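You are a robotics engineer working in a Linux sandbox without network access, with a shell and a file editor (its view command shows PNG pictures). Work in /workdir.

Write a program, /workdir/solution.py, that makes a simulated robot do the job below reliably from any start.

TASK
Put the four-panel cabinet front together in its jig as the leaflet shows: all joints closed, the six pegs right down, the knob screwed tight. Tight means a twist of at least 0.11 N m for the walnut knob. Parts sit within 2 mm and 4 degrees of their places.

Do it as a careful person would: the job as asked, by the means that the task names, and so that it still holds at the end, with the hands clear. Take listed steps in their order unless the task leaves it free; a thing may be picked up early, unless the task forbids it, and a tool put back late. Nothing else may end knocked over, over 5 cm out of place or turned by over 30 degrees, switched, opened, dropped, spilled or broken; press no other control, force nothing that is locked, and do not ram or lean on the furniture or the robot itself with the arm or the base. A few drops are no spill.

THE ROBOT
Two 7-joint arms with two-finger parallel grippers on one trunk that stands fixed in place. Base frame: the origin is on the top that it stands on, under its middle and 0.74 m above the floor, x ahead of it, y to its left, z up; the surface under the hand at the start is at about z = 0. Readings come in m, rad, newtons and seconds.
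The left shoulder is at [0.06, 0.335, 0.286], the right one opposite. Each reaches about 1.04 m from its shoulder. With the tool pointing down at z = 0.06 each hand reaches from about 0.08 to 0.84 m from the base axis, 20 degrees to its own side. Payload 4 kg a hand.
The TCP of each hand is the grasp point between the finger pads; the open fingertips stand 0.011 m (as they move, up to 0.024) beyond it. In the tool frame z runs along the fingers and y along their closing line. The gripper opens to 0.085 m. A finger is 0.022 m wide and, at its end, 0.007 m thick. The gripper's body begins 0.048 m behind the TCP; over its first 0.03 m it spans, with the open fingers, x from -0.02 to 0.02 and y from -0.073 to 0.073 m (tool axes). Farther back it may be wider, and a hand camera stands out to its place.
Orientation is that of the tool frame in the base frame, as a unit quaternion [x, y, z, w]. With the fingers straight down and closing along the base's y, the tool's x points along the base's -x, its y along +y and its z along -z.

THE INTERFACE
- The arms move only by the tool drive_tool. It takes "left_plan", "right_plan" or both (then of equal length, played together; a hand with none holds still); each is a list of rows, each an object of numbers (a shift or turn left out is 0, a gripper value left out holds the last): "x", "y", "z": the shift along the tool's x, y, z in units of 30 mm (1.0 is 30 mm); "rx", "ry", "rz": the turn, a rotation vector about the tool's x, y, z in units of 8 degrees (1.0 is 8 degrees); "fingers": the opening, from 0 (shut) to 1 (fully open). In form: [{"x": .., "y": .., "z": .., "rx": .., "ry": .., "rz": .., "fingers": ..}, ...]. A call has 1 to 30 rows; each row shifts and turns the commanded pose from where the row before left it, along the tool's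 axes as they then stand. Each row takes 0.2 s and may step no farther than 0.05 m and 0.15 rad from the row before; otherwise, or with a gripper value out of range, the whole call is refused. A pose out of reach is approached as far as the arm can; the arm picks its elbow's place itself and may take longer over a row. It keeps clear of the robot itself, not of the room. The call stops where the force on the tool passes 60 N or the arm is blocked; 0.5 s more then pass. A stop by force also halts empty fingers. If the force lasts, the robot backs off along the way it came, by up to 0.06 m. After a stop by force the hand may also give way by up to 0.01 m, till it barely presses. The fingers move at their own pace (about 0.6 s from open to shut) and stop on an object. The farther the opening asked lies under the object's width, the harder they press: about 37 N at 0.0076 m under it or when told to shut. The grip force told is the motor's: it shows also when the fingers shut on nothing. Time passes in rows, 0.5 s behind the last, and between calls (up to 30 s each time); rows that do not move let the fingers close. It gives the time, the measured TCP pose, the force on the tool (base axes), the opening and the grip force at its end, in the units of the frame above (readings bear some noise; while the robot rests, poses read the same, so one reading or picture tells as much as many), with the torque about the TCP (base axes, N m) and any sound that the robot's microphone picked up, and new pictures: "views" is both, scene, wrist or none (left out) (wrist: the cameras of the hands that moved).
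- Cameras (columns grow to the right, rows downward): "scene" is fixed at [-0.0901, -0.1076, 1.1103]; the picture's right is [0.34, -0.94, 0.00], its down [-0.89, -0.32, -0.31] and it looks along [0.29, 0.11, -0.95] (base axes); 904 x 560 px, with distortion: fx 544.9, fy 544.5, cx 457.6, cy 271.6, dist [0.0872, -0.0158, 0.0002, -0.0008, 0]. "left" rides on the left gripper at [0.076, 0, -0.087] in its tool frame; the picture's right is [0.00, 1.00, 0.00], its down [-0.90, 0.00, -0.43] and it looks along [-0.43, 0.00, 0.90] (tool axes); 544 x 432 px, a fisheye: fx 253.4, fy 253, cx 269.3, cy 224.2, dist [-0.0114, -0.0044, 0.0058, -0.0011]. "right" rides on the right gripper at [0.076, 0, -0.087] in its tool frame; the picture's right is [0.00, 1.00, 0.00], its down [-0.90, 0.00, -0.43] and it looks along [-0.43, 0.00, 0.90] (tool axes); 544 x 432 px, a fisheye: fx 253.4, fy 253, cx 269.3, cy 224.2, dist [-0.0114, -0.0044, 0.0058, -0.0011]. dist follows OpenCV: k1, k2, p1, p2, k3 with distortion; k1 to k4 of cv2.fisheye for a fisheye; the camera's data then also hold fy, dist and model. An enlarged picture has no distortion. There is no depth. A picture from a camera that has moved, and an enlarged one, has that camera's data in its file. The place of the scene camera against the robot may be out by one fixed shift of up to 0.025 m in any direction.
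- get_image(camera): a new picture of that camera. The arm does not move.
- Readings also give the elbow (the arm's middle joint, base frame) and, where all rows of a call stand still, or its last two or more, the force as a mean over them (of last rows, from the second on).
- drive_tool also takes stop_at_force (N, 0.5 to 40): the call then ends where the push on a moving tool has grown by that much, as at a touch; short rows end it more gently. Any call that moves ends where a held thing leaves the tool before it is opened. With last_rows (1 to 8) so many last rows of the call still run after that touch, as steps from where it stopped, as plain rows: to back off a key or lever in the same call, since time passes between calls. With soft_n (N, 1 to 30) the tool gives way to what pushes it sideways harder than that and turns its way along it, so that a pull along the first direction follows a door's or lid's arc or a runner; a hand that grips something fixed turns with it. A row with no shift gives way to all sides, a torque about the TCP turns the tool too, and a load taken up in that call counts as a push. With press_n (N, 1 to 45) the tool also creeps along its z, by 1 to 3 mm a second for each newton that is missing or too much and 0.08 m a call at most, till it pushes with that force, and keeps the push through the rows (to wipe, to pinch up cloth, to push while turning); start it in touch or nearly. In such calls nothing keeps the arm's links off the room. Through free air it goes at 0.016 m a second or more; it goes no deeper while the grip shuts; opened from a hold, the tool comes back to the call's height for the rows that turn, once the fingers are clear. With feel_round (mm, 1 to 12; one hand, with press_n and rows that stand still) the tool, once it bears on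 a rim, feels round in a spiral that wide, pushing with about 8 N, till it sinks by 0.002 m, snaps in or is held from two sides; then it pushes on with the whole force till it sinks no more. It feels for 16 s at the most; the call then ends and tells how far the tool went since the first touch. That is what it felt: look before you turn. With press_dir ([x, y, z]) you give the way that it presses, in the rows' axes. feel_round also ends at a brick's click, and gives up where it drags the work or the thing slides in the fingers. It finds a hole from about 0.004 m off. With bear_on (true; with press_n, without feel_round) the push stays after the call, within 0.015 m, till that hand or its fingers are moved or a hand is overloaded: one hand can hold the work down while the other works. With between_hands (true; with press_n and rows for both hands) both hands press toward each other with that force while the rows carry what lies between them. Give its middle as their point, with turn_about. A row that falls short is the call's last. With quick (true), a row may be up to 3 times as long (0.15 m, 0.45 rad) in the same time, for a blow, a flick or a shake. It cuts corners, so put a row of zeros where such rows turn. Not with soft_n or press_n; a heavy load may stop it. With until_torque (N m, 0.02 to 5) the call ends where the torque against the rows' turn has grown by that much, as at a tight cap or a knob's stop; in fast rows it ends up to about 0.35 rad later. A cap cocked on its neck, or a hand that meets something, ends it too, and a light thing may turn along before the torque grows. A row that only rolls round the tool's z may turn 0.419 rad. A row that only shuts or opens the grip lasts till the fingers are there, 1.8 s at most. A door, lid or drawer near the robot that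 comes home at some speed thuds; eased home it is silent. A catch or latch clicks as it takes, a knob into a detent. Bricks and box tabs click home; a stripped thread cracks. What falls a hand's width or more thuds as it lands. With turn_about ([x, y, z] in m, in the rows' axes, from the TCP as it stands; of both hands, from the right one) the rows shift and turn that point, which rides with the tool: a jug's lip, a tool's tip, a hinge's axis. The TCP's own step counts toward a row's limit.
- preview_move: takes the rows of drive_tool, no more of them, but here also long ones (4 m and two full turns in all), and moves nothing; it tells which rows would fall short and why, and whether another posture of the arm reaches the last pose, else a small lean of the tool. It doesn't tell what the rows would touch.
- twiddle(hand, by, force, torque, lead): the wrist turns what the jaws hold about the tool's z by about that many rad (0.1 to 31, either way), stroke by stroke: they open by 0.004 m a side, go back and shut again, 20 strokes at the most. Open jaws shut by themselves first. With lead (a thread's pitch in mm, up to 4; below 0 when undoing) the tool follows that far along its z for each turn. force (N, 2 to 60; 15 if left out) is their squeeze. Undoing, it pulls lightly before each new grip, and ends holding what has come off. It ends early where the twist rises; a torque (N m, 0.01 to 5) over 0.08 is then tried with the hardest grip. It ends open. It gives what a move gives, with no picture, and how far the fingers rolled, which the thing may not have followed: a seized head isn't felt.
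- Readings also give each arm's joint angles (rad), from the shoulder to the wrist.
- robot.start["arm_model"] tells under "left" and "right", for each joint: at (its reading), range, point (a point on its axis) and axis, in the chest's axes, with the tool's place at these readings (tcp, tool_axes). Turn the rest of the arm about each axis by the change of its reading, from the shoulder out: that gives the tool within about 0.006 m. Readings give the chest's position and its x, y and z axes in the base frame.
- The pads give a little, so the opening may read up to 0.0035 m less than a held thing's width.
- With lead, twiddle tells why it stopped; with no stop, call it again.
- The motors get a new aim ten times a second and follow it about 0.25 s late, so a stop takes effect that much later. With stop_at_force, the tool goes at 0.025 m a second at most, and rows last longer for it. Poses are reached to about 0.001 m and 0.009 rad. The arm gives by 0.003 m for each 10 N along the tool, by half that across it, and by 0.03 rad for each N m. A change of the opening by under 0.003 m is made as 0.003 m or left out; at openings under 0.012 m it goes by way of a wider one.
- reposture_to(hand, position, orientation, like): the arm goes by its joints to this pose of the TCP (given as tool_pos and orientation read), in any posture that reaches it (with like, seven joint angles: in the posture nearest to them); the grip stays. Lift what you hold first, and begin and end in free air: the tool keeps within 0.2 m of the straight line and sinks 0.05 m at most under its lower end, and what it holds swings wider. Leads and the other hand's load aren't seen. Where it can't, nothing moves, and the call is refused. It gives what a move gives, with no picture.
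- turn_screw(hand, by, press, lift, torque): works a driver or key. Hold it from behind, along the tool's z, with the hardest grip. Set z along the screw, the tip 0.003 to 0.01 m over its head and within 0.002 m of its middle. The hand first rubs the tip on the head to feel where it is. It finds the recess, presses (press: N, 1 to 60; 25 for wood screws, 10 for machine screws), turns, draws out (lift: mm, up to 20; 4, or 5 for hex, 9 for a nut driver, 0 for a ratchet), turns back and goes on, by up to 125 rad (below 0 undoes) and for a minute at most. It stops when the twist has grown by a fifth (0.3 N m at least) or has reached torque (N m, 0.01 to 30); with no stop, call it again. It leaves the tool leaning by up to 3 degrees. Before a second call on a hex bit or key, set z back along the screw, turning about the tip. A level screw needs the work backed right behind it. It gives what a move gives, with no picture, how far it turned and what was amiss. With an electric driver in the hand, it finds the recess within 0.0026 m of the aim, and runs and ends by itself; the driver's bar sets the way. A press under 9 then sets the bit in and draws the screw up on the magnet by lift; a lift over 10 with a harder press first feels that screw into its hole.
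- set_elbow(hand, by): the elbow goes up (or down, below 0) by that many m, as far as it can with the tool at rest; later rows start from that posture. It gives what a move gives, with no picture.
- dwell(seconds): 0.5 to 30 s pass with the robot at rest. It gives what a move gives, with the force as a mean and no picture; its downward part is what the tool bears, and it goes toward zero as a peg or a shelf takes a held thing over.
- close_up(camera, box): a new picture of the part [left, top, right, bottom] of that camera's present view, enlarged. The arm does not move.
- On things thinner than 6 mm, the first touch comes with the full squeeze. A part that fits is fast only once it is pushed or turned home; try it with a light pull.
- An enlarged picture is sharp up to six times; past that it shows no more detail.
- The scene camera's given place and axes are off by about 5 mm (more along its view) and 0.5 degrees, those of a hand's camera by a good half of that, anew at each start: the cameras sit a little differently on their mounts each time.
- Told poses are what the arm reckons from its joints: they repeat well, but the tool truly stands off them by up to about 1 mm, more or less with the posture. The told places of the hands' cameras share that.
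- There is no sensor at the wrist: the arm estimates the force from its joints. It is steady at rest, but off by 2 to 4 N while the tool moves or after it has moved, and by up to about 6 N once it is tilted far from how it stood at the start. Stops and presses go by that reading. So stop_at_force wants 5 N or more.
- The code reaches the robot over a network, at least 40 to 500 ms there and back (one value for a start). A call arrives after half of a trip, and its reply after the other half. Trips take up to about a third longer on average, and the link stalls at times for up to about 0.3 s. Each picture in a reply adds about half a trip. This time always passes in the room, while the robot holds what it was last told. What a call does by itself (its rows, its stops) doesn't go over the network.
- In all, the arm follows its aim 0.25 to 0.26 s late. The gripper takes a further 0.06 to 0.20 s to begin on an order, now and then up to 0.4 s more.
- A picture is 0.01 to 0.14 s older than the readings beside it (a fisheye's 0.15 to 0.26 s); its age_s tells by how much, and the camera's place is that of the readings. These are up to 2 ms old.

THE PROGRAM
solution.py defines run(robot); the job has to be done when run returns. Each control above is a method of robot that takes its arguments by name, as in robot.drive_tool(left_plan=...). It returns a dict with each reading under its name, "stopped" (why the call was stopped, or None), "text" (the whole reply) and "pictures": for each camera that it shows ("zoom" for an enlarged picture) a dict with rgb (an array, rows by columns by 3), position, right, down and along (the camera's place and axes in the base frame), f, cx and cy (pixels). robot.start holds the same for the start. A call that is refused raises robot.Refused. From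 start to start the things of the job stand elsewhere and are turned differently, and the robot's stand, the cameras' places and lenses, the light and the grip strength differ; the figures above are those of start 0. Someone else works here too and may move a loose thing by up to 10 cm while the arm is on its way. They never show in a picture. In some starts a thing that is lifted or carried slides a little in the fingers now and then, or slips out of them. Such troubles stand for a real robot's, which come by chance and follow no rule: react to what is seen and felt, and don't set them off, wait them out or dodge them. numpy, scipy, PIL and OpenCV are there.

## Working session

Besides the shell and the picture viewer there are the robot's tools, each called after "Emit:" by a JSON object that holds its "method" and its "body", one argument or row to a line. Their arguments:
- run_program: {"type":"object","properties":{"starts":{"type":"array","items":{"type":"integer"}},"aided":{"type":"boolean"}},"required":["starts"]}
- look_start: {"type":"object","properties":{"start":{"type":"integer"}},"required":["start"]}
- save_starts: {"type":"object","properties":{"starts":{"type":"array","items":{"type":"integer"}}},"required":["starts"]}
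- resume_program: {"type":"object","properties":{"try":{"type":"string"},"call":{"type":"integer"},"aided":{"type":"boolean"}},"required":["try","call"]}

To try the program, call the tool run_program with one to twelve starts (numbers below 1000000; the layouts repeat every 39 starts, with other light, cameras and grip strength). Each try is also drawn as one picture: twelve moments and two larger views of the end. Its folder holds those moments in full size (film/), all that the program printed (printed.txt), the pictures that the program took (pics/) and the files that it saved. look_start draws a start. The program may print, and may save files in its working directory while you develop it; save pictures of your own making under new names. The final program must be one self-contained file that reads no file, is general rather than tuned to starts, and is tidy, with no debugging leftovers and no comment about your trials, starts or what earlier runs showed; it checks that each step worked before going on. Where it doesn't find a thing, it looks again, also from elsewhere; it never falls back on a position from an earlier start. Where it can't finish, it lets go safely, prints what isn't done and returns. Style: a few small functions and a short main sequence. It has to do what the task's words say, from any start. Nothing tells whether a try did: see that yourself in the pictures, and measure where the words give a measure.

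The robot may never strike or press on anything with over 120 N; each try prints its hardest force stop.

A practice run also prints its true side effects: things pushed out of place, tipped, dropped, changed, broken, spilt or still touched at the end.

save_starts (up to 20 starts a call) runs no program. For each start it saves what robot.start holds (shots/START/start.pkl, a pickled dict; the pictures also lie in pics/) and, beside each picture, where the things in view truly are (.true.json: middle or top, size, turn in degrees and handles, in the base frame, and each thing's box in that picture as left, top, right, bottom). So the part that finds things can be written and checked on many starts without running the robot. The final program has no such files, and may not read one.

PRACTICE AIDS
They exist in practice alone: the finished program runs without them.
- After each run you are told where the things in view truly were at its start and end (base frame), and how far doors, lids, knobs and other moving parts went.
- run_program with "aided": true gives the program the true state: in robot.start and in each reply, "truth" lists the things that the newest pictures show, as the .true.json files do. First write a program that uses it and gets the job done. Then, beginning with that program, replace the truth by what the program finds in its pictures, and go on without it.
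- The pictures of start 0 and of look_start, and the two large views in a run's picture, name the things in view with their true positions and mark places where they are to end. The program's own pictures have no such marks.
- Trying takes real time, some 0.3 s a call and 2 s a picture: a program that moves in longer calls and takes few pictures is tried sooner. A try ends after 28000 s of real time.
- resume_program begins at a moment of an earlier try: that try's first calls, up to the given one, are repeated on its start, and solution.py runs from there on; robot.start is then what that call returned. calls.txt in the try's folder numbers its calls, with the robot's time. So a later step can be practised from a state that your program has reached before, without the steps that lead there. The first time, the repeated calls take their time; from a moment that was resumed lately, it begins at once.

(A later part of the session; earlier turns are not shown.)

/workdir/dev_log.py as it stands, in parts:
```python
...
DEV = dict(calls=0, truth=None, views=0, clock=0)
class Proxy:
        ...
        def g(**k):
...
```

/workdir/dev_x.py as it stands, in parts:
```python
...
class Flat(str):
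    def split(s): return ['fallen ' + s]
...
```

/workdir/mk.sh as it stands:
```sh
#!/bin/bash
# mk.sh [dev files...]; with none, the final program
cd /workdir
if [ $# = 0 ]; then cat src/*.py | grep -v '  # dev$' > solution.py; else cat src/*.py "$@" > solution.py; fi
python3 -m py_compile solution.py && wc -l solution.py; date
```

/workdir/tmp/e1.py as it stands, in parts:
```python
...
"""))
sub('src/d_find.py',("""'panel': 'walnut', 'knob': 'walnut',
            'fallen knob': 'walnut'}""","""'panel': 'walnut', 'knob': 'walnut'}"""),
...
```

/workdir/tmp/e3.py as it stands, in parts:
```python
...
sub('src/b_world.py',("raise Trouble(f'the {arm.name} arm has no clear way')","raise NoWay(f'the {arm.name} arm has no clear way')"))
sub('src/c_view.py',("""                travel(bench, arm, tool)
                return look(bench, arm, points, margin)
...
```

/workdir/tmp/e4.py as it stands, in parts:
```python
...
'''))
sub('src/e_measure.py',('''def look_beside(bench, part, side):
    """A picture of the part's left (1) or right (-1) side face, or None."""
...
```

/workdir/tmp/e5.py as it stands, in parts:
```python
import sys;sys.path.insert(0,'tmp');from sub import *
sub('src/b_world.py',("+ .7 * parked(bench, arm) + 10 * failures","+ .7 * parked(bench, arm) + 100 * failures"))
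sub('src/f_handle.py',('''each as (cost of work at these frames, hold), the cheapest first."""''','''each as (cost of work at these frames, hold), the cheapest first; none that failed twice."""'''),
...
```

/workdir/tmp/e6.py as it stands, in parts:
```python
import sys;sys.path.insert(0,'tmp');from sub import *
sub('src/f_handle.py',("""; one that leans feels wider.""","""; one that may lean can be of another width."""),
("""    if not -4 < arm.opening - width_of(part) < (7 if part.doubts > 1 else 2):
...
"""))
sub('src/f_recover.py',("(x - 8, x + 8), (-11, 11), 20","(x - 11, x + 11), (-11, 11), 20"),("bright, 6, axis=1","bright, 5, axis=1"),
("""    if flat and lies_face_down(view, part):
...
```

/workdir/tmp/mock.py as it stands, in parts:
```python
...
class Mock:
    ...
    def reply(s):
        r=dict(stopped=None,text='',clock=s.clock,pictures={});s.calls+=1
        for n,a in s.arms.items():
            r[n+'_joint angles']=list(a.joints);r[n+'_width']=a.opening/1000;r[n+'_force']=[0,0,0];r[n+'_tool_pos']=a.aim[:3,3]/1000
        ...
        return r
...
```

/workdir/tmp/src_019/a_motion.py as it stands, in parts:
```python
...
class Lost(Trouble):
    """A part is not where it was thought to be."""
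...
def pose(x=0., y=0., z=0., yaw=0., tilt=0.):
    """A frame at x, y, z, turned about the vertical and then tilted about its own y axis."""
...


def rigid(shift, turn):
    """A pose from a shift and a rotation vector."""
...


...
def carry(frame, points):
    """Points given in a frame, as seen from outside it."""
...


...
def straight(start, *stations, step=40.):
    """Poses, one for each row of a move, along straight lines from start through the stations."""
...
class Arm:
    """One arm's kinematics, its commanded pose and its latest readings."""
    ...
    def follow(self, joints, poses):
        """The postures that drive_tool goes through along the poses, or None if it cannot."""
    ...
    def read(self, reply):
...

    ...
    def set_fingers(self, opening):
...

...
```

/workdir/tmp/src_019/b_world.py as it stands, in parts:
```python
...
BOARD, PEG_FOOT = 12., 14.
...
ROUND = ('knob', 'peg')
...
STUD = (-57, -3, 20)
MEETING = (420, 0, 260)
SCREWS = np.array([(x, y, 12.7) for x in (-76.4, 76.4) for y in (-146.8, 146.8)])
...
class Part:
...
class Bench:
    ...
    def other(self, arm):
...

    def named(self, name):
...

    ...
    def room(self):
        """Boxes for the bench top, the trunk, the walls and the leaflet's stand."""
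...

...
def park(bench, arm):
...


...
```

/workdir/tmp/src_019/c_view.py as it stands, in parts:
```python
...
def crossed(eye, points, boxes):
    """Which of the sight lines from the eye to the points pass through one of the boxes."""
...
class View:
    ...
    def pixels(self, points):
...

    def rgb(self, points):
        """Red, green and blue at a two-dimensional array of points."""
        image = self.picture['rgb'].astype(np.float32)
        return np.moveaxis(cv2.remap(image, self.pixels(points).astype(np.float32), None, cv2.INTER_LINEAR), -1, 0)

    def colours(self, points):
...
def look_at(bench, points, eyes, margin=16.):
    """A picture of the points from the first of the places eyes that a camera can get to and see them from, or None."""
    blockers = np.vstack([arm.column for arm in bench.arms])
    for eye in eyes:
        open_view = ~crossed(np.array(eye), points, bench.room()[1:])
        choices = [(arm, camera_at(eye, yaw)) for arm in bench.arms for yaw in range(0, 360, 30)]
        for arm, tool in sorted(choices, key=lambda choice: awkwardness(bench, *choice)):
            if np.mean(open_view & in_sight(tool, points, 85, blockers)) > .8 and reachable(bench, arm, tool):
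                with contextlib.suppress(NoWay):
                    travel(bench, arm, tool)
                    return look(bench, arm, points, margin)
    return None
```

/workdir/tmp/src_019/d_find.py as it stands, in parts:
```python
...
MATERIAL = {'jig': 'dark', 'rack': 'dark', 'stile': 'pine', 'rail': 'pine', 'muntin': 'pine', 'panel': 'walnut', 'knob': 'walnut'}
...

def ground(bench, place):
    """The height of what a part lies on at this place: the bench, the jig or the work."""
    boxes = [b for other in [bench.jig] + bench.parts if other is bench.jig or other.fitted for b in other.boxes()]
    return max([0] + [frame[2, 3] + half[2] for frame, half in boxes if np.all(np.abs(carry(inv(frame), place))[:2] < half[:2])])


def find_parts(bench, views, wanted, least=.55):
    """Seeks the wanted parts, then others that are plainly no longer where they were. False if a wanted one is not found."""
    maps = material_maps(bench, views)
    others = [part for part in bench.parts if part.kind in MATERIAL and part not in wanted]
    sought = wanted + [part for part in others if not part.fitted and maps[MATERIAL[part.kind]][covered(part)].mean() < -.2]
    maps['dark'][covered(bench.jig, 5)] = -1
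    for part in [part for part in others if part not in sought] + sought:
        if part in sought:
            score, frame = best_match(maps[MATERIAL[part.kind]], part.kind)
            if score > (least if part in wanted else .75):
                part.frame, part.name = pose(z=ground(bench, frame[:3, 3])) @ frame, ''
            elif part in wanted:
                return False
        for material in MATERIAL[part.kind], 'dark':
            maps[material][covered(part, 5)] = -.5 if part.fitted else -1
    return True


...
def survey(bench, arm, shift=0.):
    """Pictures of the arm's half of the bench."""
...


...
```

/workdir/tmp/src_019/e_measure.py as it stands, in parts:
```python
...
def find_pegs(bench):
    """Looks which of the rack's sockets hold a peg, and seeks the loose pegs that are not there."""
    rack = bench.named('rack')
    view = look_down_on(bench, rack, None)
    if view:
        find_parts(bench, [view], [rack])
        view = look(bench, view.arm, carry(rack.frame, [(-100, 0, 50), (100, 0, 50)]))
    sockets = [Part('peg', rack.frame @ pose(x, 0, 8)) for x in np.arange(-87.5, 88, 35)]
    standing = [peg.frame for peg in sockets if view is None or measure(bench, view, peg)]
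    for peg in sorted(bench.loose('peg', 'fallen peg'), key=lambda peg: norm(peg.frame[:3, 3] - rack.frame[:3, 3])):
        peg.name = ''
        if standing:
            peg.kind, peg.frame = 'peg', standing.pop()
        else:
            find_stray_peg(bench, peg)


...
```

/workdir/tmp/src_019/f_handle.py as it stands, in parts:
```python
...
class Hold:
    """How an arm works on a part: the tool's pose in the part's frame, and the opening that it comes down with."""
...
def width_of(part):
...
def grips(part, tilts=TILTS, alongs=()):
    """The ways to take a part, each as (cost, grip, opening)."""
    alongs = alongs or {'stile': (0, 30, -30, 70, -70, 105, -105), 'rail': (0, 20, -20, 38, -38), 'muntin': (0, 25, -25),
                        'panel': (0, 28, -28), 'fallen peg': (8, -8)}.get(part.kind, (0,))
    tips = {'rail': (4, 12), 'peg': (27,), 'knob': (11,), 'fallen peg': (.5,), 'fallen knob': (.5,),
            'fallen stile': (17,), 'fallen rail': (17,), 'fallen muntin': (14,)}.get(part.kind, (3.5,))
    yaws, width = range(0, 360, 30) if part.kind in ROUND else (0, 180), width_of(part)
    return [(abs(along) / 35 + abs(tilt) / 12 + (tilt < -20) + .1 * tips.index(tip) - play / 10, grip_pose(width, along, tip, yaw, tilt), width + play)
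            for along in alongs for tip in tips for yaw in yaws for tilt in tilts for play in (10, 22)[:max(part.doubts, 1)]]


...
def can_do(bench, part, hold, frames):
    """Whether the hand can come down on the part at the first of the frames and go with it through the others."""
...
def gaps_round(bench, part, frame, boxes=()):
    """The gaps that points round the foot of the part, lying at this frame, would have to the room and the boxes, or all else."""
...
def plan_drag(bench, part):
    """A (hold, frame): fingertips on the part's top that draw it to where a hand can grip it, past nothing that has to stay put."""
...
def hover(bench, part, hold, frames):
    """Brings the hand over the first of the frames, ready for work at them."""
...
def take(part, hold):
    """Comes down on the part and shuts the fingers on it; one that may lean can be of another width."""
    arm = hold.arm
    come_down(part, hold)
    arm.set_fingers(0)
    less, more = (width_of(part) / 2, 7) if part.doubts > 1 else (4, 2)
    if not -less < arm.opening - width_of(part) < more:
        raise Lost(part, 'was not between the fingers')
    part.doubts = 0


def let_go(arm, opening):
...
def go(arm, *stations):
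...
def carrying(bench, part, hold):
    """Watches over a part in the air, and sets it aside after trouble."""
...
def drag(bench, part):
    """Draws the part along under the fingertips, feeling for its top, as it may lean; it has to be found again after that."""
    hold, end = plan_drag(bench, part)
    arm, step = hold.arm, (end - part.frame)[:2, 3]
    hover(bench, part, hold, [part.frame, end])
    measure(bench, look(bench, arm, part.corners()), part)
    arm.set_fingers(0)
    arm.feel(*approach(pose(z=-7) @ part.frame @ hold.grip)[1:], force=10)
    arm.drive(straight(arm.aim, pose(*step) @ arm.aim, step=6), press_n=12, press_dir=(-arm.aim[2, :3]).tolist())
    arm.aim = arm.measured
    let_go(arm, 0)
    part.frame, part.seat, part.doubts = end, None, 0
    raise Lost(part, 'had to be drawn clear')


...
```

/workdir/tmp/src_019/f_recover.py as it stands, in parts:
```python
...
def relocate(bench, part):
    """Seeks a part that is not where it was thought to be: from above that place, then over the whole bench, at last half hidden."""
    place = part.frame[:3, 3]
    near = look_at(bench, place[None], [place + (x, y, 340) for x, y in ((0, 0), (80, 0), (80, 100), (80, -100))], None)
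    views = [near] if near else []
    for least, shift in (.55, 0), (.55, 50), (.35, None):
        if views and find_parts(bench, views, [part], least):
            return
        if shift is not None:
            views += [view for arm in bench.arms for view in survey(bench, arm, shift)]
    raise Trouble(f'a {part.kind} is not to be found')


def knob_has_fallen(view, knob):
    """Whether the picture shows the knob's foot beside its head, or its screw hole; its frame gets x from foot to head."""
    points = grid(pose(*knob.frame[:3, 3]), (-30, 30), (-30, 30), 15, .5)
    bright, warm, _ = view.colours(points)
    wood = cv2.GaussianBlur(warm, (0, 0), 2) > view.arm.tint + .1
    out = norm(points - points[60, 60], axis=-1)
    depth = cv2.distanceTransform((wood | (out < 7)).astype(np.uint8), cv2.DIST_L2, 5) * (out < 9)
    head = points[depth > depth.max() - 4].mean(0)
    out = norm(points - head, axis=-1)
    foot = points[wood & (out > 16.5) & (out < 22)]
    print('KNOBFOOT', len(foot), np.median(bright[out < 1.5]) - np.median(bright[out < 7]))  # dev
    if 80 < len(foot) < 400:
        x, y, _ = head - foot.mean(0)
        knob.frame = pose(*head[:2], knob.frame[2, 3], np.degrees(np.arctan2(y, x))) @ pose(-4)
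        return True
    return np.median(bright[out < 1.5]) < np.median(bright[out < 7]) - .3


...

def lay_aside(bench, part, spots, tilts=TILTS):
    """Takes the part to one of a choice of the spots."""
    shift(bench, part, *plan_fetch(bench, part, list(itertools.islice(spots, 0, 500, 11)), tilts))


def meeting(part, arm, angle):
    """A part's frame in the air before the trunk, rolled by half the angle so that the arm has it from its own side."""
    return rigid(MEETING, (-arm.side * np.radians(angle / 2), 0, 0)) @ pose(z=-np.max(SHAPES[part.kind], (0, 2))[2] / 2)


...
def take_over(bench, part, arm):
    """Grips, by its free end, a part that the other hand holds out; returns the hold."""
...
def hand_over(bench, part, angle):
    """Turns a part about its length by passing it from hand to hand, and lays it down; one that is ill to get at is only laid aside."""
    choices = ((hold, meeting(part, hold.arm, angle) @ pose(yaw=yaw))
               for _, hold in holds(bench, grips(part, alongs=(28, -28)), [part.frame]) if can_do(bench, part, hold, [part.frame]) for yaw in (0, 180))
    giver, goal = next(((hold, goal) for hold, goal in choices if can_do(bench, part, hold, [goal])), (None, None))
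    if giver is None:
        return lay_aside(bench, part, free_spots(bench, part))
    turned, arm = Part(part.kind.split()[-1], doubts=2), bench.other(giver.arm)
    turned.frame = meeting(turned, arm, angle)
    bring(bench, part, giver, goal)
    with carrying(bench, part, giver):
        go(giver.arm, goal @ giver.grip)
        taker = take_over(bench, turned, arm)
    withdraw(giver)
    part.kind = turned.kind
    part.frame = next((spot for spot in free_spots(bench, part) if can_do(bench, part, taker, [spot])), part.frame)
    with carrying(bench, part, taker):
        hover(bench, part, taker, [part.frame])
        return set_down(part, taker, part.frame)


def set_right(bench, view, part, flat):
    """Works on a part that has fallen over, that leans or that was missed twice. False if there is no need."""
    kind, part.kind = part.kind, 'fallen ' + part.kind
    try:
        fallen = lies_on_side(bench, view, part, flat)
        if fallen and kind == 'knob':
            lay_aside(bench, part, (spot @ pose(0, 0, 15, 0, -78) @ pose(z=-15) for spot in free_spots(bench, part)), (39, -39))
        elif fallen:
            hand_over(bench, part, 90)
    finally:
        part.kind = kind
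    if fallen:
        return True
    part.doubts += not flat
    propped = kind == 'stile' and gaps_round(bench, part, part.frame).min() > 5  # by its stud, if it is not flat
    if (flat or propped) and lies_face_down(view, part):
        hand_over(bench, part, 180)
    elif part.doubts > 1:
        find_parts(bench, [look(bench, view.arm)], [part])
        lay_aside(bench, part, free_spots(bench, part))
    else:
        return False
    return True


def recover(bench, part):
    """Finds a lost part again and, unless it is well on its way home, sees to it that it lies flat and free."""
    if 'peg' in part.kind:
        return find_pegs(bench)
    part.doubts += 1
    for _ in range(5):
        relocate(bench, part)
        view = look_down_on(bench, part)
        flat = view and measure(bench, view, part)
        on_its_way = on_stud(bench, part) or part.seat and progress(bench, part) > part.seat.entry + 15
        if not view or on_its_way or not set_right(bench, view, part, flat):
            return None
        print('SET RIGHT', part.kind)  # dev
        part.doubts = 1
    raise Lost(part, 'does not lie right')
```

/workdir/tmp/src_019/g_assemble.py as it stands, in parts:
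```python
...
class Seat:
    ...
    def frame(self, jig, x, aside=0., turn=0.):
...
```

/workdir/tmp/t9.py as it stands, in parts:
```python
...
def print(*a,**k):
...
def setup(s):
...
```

View /workdir/tmp/a.jpg

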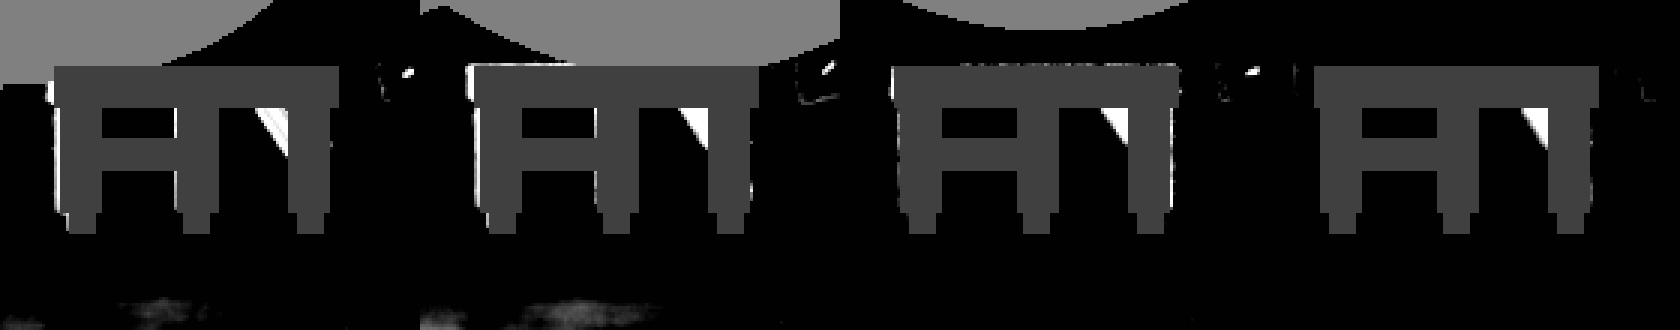

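```bash
cd /workdir; cat > tmp/e7.py <<'E'
import sys;sys.path.insert(0,'tmp');from sub import *
sub('src/c_view.py',
('''        image = self.picture['rgb'].astype(np.float32)
        return np.moveaxis(cv2.remap(image, self.pixels(points).astype(np.float32), None, cv2.INTER_LINEAR), -1, 0)
''','''        image, pixels = self.picture['rgb'].astype(np.float32), self.pixels(points).astype(np.float32)
        return np.moveaxis(cv2.remap(image, pixels, None, cv2.INTER_LINEAR) if points.size else points, -1, 0)
'''),
("open_view = ~crossed(np.array(eye), points, bench.room()[1:])","open_view = ~crossed(np.array(eye), points + [0, 0, 25], bench.room()[1:])"))
cut('src/d_find.py','def ground(','def find_parts(','''def ground(bench, part, place):
    """The height of what the part would lie on at this place: the bench, the jig or another part."""
    boxes = [b for other in [bench.jig] + bench.parts if other is not part and other.kind in MATERIAL and other.frame is not None for b in other.boxes()]
    return max([0] + [frame[2, 3] + half[2] for frame, half in boxes if np.all(np.abs(carry(inv(frame), place))[:2] < half[:2] + 5)])


''')
sub('src/d_find.py',('ground(bench, frame[:3, 3])','ground(bench, part, frame[:3, 3])'))
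sub('src/e_measure.py',('ground(bench, place)','ground(bench, peg, place)'),
("        if standing:\n","        if standing and peg.doubts != 2:\n"))
sub('src/f_handle.py',("'fallen stile': (17,), 'fallen rail': (17,), 'fallen muntin': (14,)}","'fallen stile': (17, 23), 'fallen rail': (17, 23), 'fallen muntin': (14,)}"),
('''    hold, end = plan_drag(bench, part)
''','''    part.doubts = 0
    hold, end = plan_drag(bench, part)
'''),("part.frame, part.seat, part.doubts = end, None, 0","part.frame, part.seat = end, None"))
cut('src/f_recover.py',"    for least, shift in (.55, 0)","def knob_has_fallen",'''    for shift in 0, 50:
        if views and find_parts(bench, views, [part]):
            return
        views += [view for arm in bench.arms for view in survey(bench, arm, shift)]
    if not any(find_parts(bench, views[:count], [part], least) for least in (.55, .35, .25) for count in (1, None)):
        raise Lost(part, 'is not to be found')


''')
sub('src/f_recover.py',
("one that is ill to get at is only laid aside.","one that may lean or is ill to get at is only laid aside."),
("    if giver is None:\n","    if giver is None or not lies_free(bench, part):\n"),
("def lay_aside(",'''def lies_free(bench, part):
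    return part.frame[2, 3] <= BOARD + 1 and gaps_round(bench, part, part.frame).min() > 3


def lay_aside('''),
("propped = kind == 'stile' and gaps_round(bench, part, part.frame).min() > 5","propped = kind == 'stile' and lies_free(bench, part)"),
("    elif part.doubts > 1:\n","    elif part.doubts > 4:\n        drag(bench, part)\n    elif part.doubts > 1:\n"),
('''    if 'peg' in part.kind:
        return find_pegs(bench)
    part.doubts += 1
''','''    part.doubts += 1
    if 'peg' in part.kind:
        return find_pegs(bench)
'''))
E
python3 tmp/e7.py; cat > tmp/t41.py <<'E'
import sys;A=sys.argv[1:];sys.argv=sys.argv[:1];__name__='x'
exec(open('tmp/t9.py').read())
_sf=Arm.set_fingers
for M in eval(A[0]):
  MEETING=M;out=[]
  for s in (0,2,19):
    for kind,angle in(('stile',180),('fallen stile',90),('fallen muntin',90),('panel',180)):
      r=''
      for gi in (0,1):
        robot,bench=setup(s);park(bench,bench.arms[0]);park(bench,bench.arms[1])
        p=bench.named(kind.split()[-1]);p.kind=kind;g=bench.arms[gi];t=bench.other(g);ok='.'
        for _,grip,op in sorted(grips(p,alongs=(28,-28)),key=lambda c:c[0])[:12]:
            h=Hold(g,grip,op);goal=meeting(p,g,angle)
            if not can_do(bench,p,h,[goal]): continue
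            ok='g'
            try:
                hover(bench,p,h,[goal]);g.set_fingers(width_of(p))
                with carrying(bench,p,h):
                    go(g,goal@grip);turned=Part(kind.split()[-1],doubts=2);turned.frame=meeting(turned,t,angle)
                    Arm.set_fingers=lambda s,o:_sf(s,o or width_of(turned))
                    try: take_over(bench,turned,t);ok='Y'
                    except Trouble: pass
                    Arm.set_fingers=_sf
            except Trouble: pass
            break
        r+=ok
      out.append(r)
  print(M,' '.join(out),flush=True)
E
(timeout 550 python3 tmp/t41.py "[(420,0,260),(420,0,220),(420,0,190),(420,0,160),(420,0,130)]" & timeout 550 python3 tmp/t41.py "[(330,0,190),(330,0,150),(260,0,190),(260,0,150),(200,0,190)]"; wait)
```

```text
(420, 0, 260) YY YY YY YY YY YY YY YY YY YY YY YY
(330, 0, 190) YY YY YY YY YY YY YY YY YY YY YY YY
(420, 0, 220) YY YY YY YY YY YY YY YY YY YY YY YY
(330, 0, 150) YY YY YY YY YY YY YY YY YY YY YY YY
(420, 0, 190) YY YY YY YY YY YY YY YY YY YY YY YY
(260, 0, 190) YY YY YY YY YY YY YY YY YY YY YY YY
(420, 0, 160) YY YY YY YY YY YY YY YY YY YY YY YY
(260, 0, 150) YY YY YY YY YY YY YY YY YY YY YY YY
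(200, 0, 190) .. YY YY .. .. YY YY .. .. YY YY ..
(420, 0, 130) gg YY YY gg gg YY YY gg gg YY YY gg
```

```bash
cd /workdir; (timeout 550 python3 tmp/t41.py "[(240,0,150),(240,0,140),(240,0,120),(240,0,105)]" & timeout 550 python3 tmp/t41.py "[(260,0,140),(260,0,110),(220,0,150),(220,0,120),(200,0,120)]"; wait)
```

```text
(260, 0, 140) YY YY YY YY YY YY YY YY YY YY YY YY
(240, 0, 150) YY YY YY YY YY YY YY YY YY YY YY YY
(240, 0, 140) YY YY YY YY YY YY YY YY YY YY YY YY
(260, 0, 110) gg YY YY gg gg YY YY gg gg YY YY gg
(220, 0, 150) YY YY YY YY YY YY YY YY YY YY YY YY
(240, 0, 120) gg YY YY gg gg YY YY gg gg YY YY gg
(240, 0, 105) .. YY YY .. .. YY YY .. .. YY YY ..
(220, 0, 120) gg YY YY gg gg YY YY gg gg YY YY gg
(200, 0, 120) g. .. .. g. gg .. .. gg g. .. .. g.
```

```bash
cd /workdir; cat > tmp/e8.py <<'E'
import sys;sys.path.insert(0,'tmp');from sub import *
sub('src/b_world.py',("MEETING = (420, 0, 260)","MEETINGS = {90: (250, 0, 115), 180: (250, 0, 145)}"))
sub('src/f_recover.py',("rigid(MEETING, ","rigid(MEETINGS[angle], "))
E
python3 tmp/e8.py; (timeout 570 python3 tmp/t36.py 0 2 19 5 > tmp/o1 2>&1 & timeout 570 python3 tmp/t36.py 7 13 30 22 > tmp/o2 2>&1; wait); cat tmp/o1 tmp/o2 | cut -c1-190
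```

```text
0 stile [464. 293.] ['r tilt -0.4/-0.2 gap 32'] [353. 370.] 53 0 2.6
0 fallen stile [487.  93.] ['r tilt -0.4/-0.2 gap 22'] [353. 370.] 57 0 2.4
0 fallen rail [276. 444.] ['r tilt -0.4/-0.2 gap 21'] [113.  90.] 64 3 1.5
0 fallen muntin [ 435. -135.] ['l tilt -0.4/-0.2 gap 22'] [153.  50.] 63 1 0.9
0 panel [ 329. -180.] ['l tilt -0.4/-0.2 gap 33'] [153.  50.] 71 4 0.9
2 stile [173. 180.] ['r tilt -0.4/-0.2 gap 32'] [ 153. -100.] 56 3 1.0
2 fallen stile [274. 174.] ['r tilt -0.4/-0.2 gap 21'] [ 153. -100.] 49 3 1.0
2 fallen rail [465. 435.] ['r tilt -0.4/-0.2 gap 21'] [ 153. -100.] 53 3 1.1
2 fallen muntin [ 504. -528.] ['l tilt -0.4/-0.2 gap 22'] [ 153. -100.] 52 0 0.9
2 panel [ 304. -318.] ['l tilt -0.4/-0.2 gap 33'] [ 153. -100.] 57 1 0.9
19 stile [325. 426.] ['shift', 'r tilt -0.4/-0.2 gap 32'] [393. 340.] 63 0 5.8
19 fallen stile [283. 371.] ['r tilt -0.4/-0.2 gap 21'] [393. 340.] 46 0 1.7
19 fallen rail [358. 508.] ['r tilt -0.4/-0.2 gap 21'] [233. 300.] 60 1 1.5
19 fallen muntin [ 118. -226.] ['r tilt -0.4/-0.2 gap 22'] [113. 180.] 63 0 1.7
19 panel [ 387. -129.] ['l tilt -0.4/-0.2 gap 33'] [ 353. -140.] 59 0 1.9
5 stile [371. 198.] ['r tilt -0.4/-0.2 gap 32'] [153.  80.] 51 0 1.1
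5 fallen stile [333. 222.] ['r tilt -0.4/-0.2 gap 21'] [153.  80.] 48 0 1.1
5 fallen rail [316. 416.] ['r tilt -0.4/-0.2 gap 21'] [153.  40.] 43 0 1.0
5 fallen muntin [ 583. -475.] ['l tilt -0.4/-0.2 gap 22'] [153.   0.] 61 1 0.9
5 panel [ 342. -253.] ['l tilt -0.4/-0.2 gap 33'] [153.   0.] 56 0 0.8
7 stile [400. 191.] ['r tilt -0.4/-0.2 gap 32'] [153. 160.] 67 1 2.1
7 fallen stile [359. 199.] ['r tilt -0.4/-0.2 gap 21'] [153. 160.] 48 0 1.4
7 fallen rail [129. 530.] ['r tilt -0.4/-0.2 gap 21'] [153.  80.] 61 2 1.3
7 fallen muntin [118.  19.] ['l tilt -0.4/-0.2 gap 22'] [153.   0.] 63 2 0.9
7 panel [ 397. -223.] ['l tilt -0.4/-0.2 gap 33'] [153.  40.] 70 4 1.0
13 stile [215. 210.] ['r tilt -0.4/-0.2 gap 32'] [153.   0.] 57 4 0.8
13 fallen stile [423. 237.] ['r tilt -0.4/-0.2 gap 21'] [153.   0.] 50 3 0.9
13 fallen rail [200. 320.] ['r tilt -0.4/-0.4 gap 27'] [153.   0.] 50 3 1.2
13 fallen muntin [ 525. -261.] ['l tilt -0.2/-0.4 gap 20'] [153.   0.] 74 4 0.9
13 panel [ 340. -214.] ['l tilt -0.4/-0.2 gap 33'] [153.   0.] 72 4 0.9
30 stile [430. 187.] ['r tilt -0.4/-0.2 gap 32'] [153.  80.] 61 0 1.8
30 fallen stile [382. 204.] ['r tilt -0.4/-0.2 gap 21'] [153.  80.] 48 0 1.1
30 fallen rail [244. 381.] ['r tilt -0.4/-0.2 gap 21'] [153.  40.] 50 3 1.1
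30 fallen muntin [ 242. -464.] ['the left arm has no clear way', 'r tilt -0.2/-0.4 gap 20'] [153.   0.] 81 3 3.8
30 panel [ 368. -277.] ['l tilt -0.4/-0.2 gap 33'] [153.   0.] 71 4 0.9
22 stile [ 494. -215.] ['l tilt -0.4/-0.2 gap 32'] [553.  80.] 54 0 2.9
22 fallen stile [ 494. -208.] ['l tilt -0.4/-0.2 gap 21'] [553.  80.] 48 0 2.8
22 fallen rail [276.  57.] ['r tilt -0.4/-0.2 gap 21'] [ 113. -160.] 61 1 1.6
22 fallen muntin [ 400. -438.] ['l tilt -0.4/-0.2 gap 22'] [ 153. -200.] 51 0 0.9
22 panel [ 334. -466.] ['l tilt -0.4/-0.2 gap 33'] [ 153. -200.] 52 0 0.9
```

```bash
cd /workdir; cp dev_x.py tmp/dev_x_019.py; cat > dev_x.py <<'E'

# ---- drops on purpose in the course of the job
RNG = np.random.default_rng(int(time.time() * 7) % 100000)
ODDS = {'peg': .08, 'knob': .4, 'stile': .12, 'rail': .13, 'muntin': .3, 'panel': .15}
_bring, _drive2 = bring, Arm.drive
def bring(bench, part, hold, goal):
    DEV['drop'] = RNG.random() < ODDS.get(part.kind, 0) and not part.doubts
    if DEV['drop']: ODDS[part.kind] /= 4
    DEV['kind'] = part.kind
    try: _bring(bench, part, hold, goal)
    finally: DEV['drop'] = False
def _dr2(self, poses, *opening, **k):
    if DEV.get('drop') and self.load and inspect.stack()[1].function == 'move' and len(poses) > 2:
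        DEV['drop'] = False
        n = RNG.integers(min(len(poses) - 1, 24))
        way = poses[:n + 1]
        if DEV['kind'] not in ROUND:
            rolled = straight(way[-1], pose(z=15) @ way[-1] @ rigid((0, 0, 0), (RNG.choice([-1, 1]) * RNG.uniform(.3, .75), 0, 0)))
            if self.follow(self.joints, way + rolled) and way[-1][0, 3] > 230: way = way + rolled
        _drive2(self, way)
        self.set_fingers(85)
        _drive2(self, straight(self.aim, pose(z=15) @ poses[n]))
        print('DROPPED ON PURPOSE', DEV['kind'], self.measured[:3, 3])
        self.reply['stopped'] = 'left the tool'
        return False
    return _drive2(self, poses, *opening, **k)
Arm.drive = _dr2
E
cat > tmp/tr.sh <<'E'
#!/bin/bash
# tr.sh run : troubles per start
for d in $(ls -d /workdir/runs/$1_start* | sort -V); do echo "== $(basename $d) $(grep '^END' $d/printed.txt | cut -c5-30)"; awk '/^STEP/{s=$0} /trying again|^DROPPED|^Not done|^The cab|[Ee]rror|^SET RIGHT/{if(s!=p&&$0!~/^The cab/)print " [" substr(s,6) "]"; p=s; sub(/; trying again/,""); print "    " substr($0,1,110)}' $d/printed.txt | uniq -c | sed -E 's/^ *1 //;s/^ *([0-9]+) /x\1/'; done
E
./mk.sh dev_log.py dev_x.py; timeout 500 python3 tmp/t9.py 3 7 2>&1 | tail -5
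```

```text
1778 solution.py
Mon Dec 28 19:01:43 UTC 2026
3 [313. 100.] clock 899 calls 337 rep 2 20 detours [] cpu 8.4
7 [313.   0.] clock 899 calls 336 rep 4 35 detours [] cpu 8.0
```

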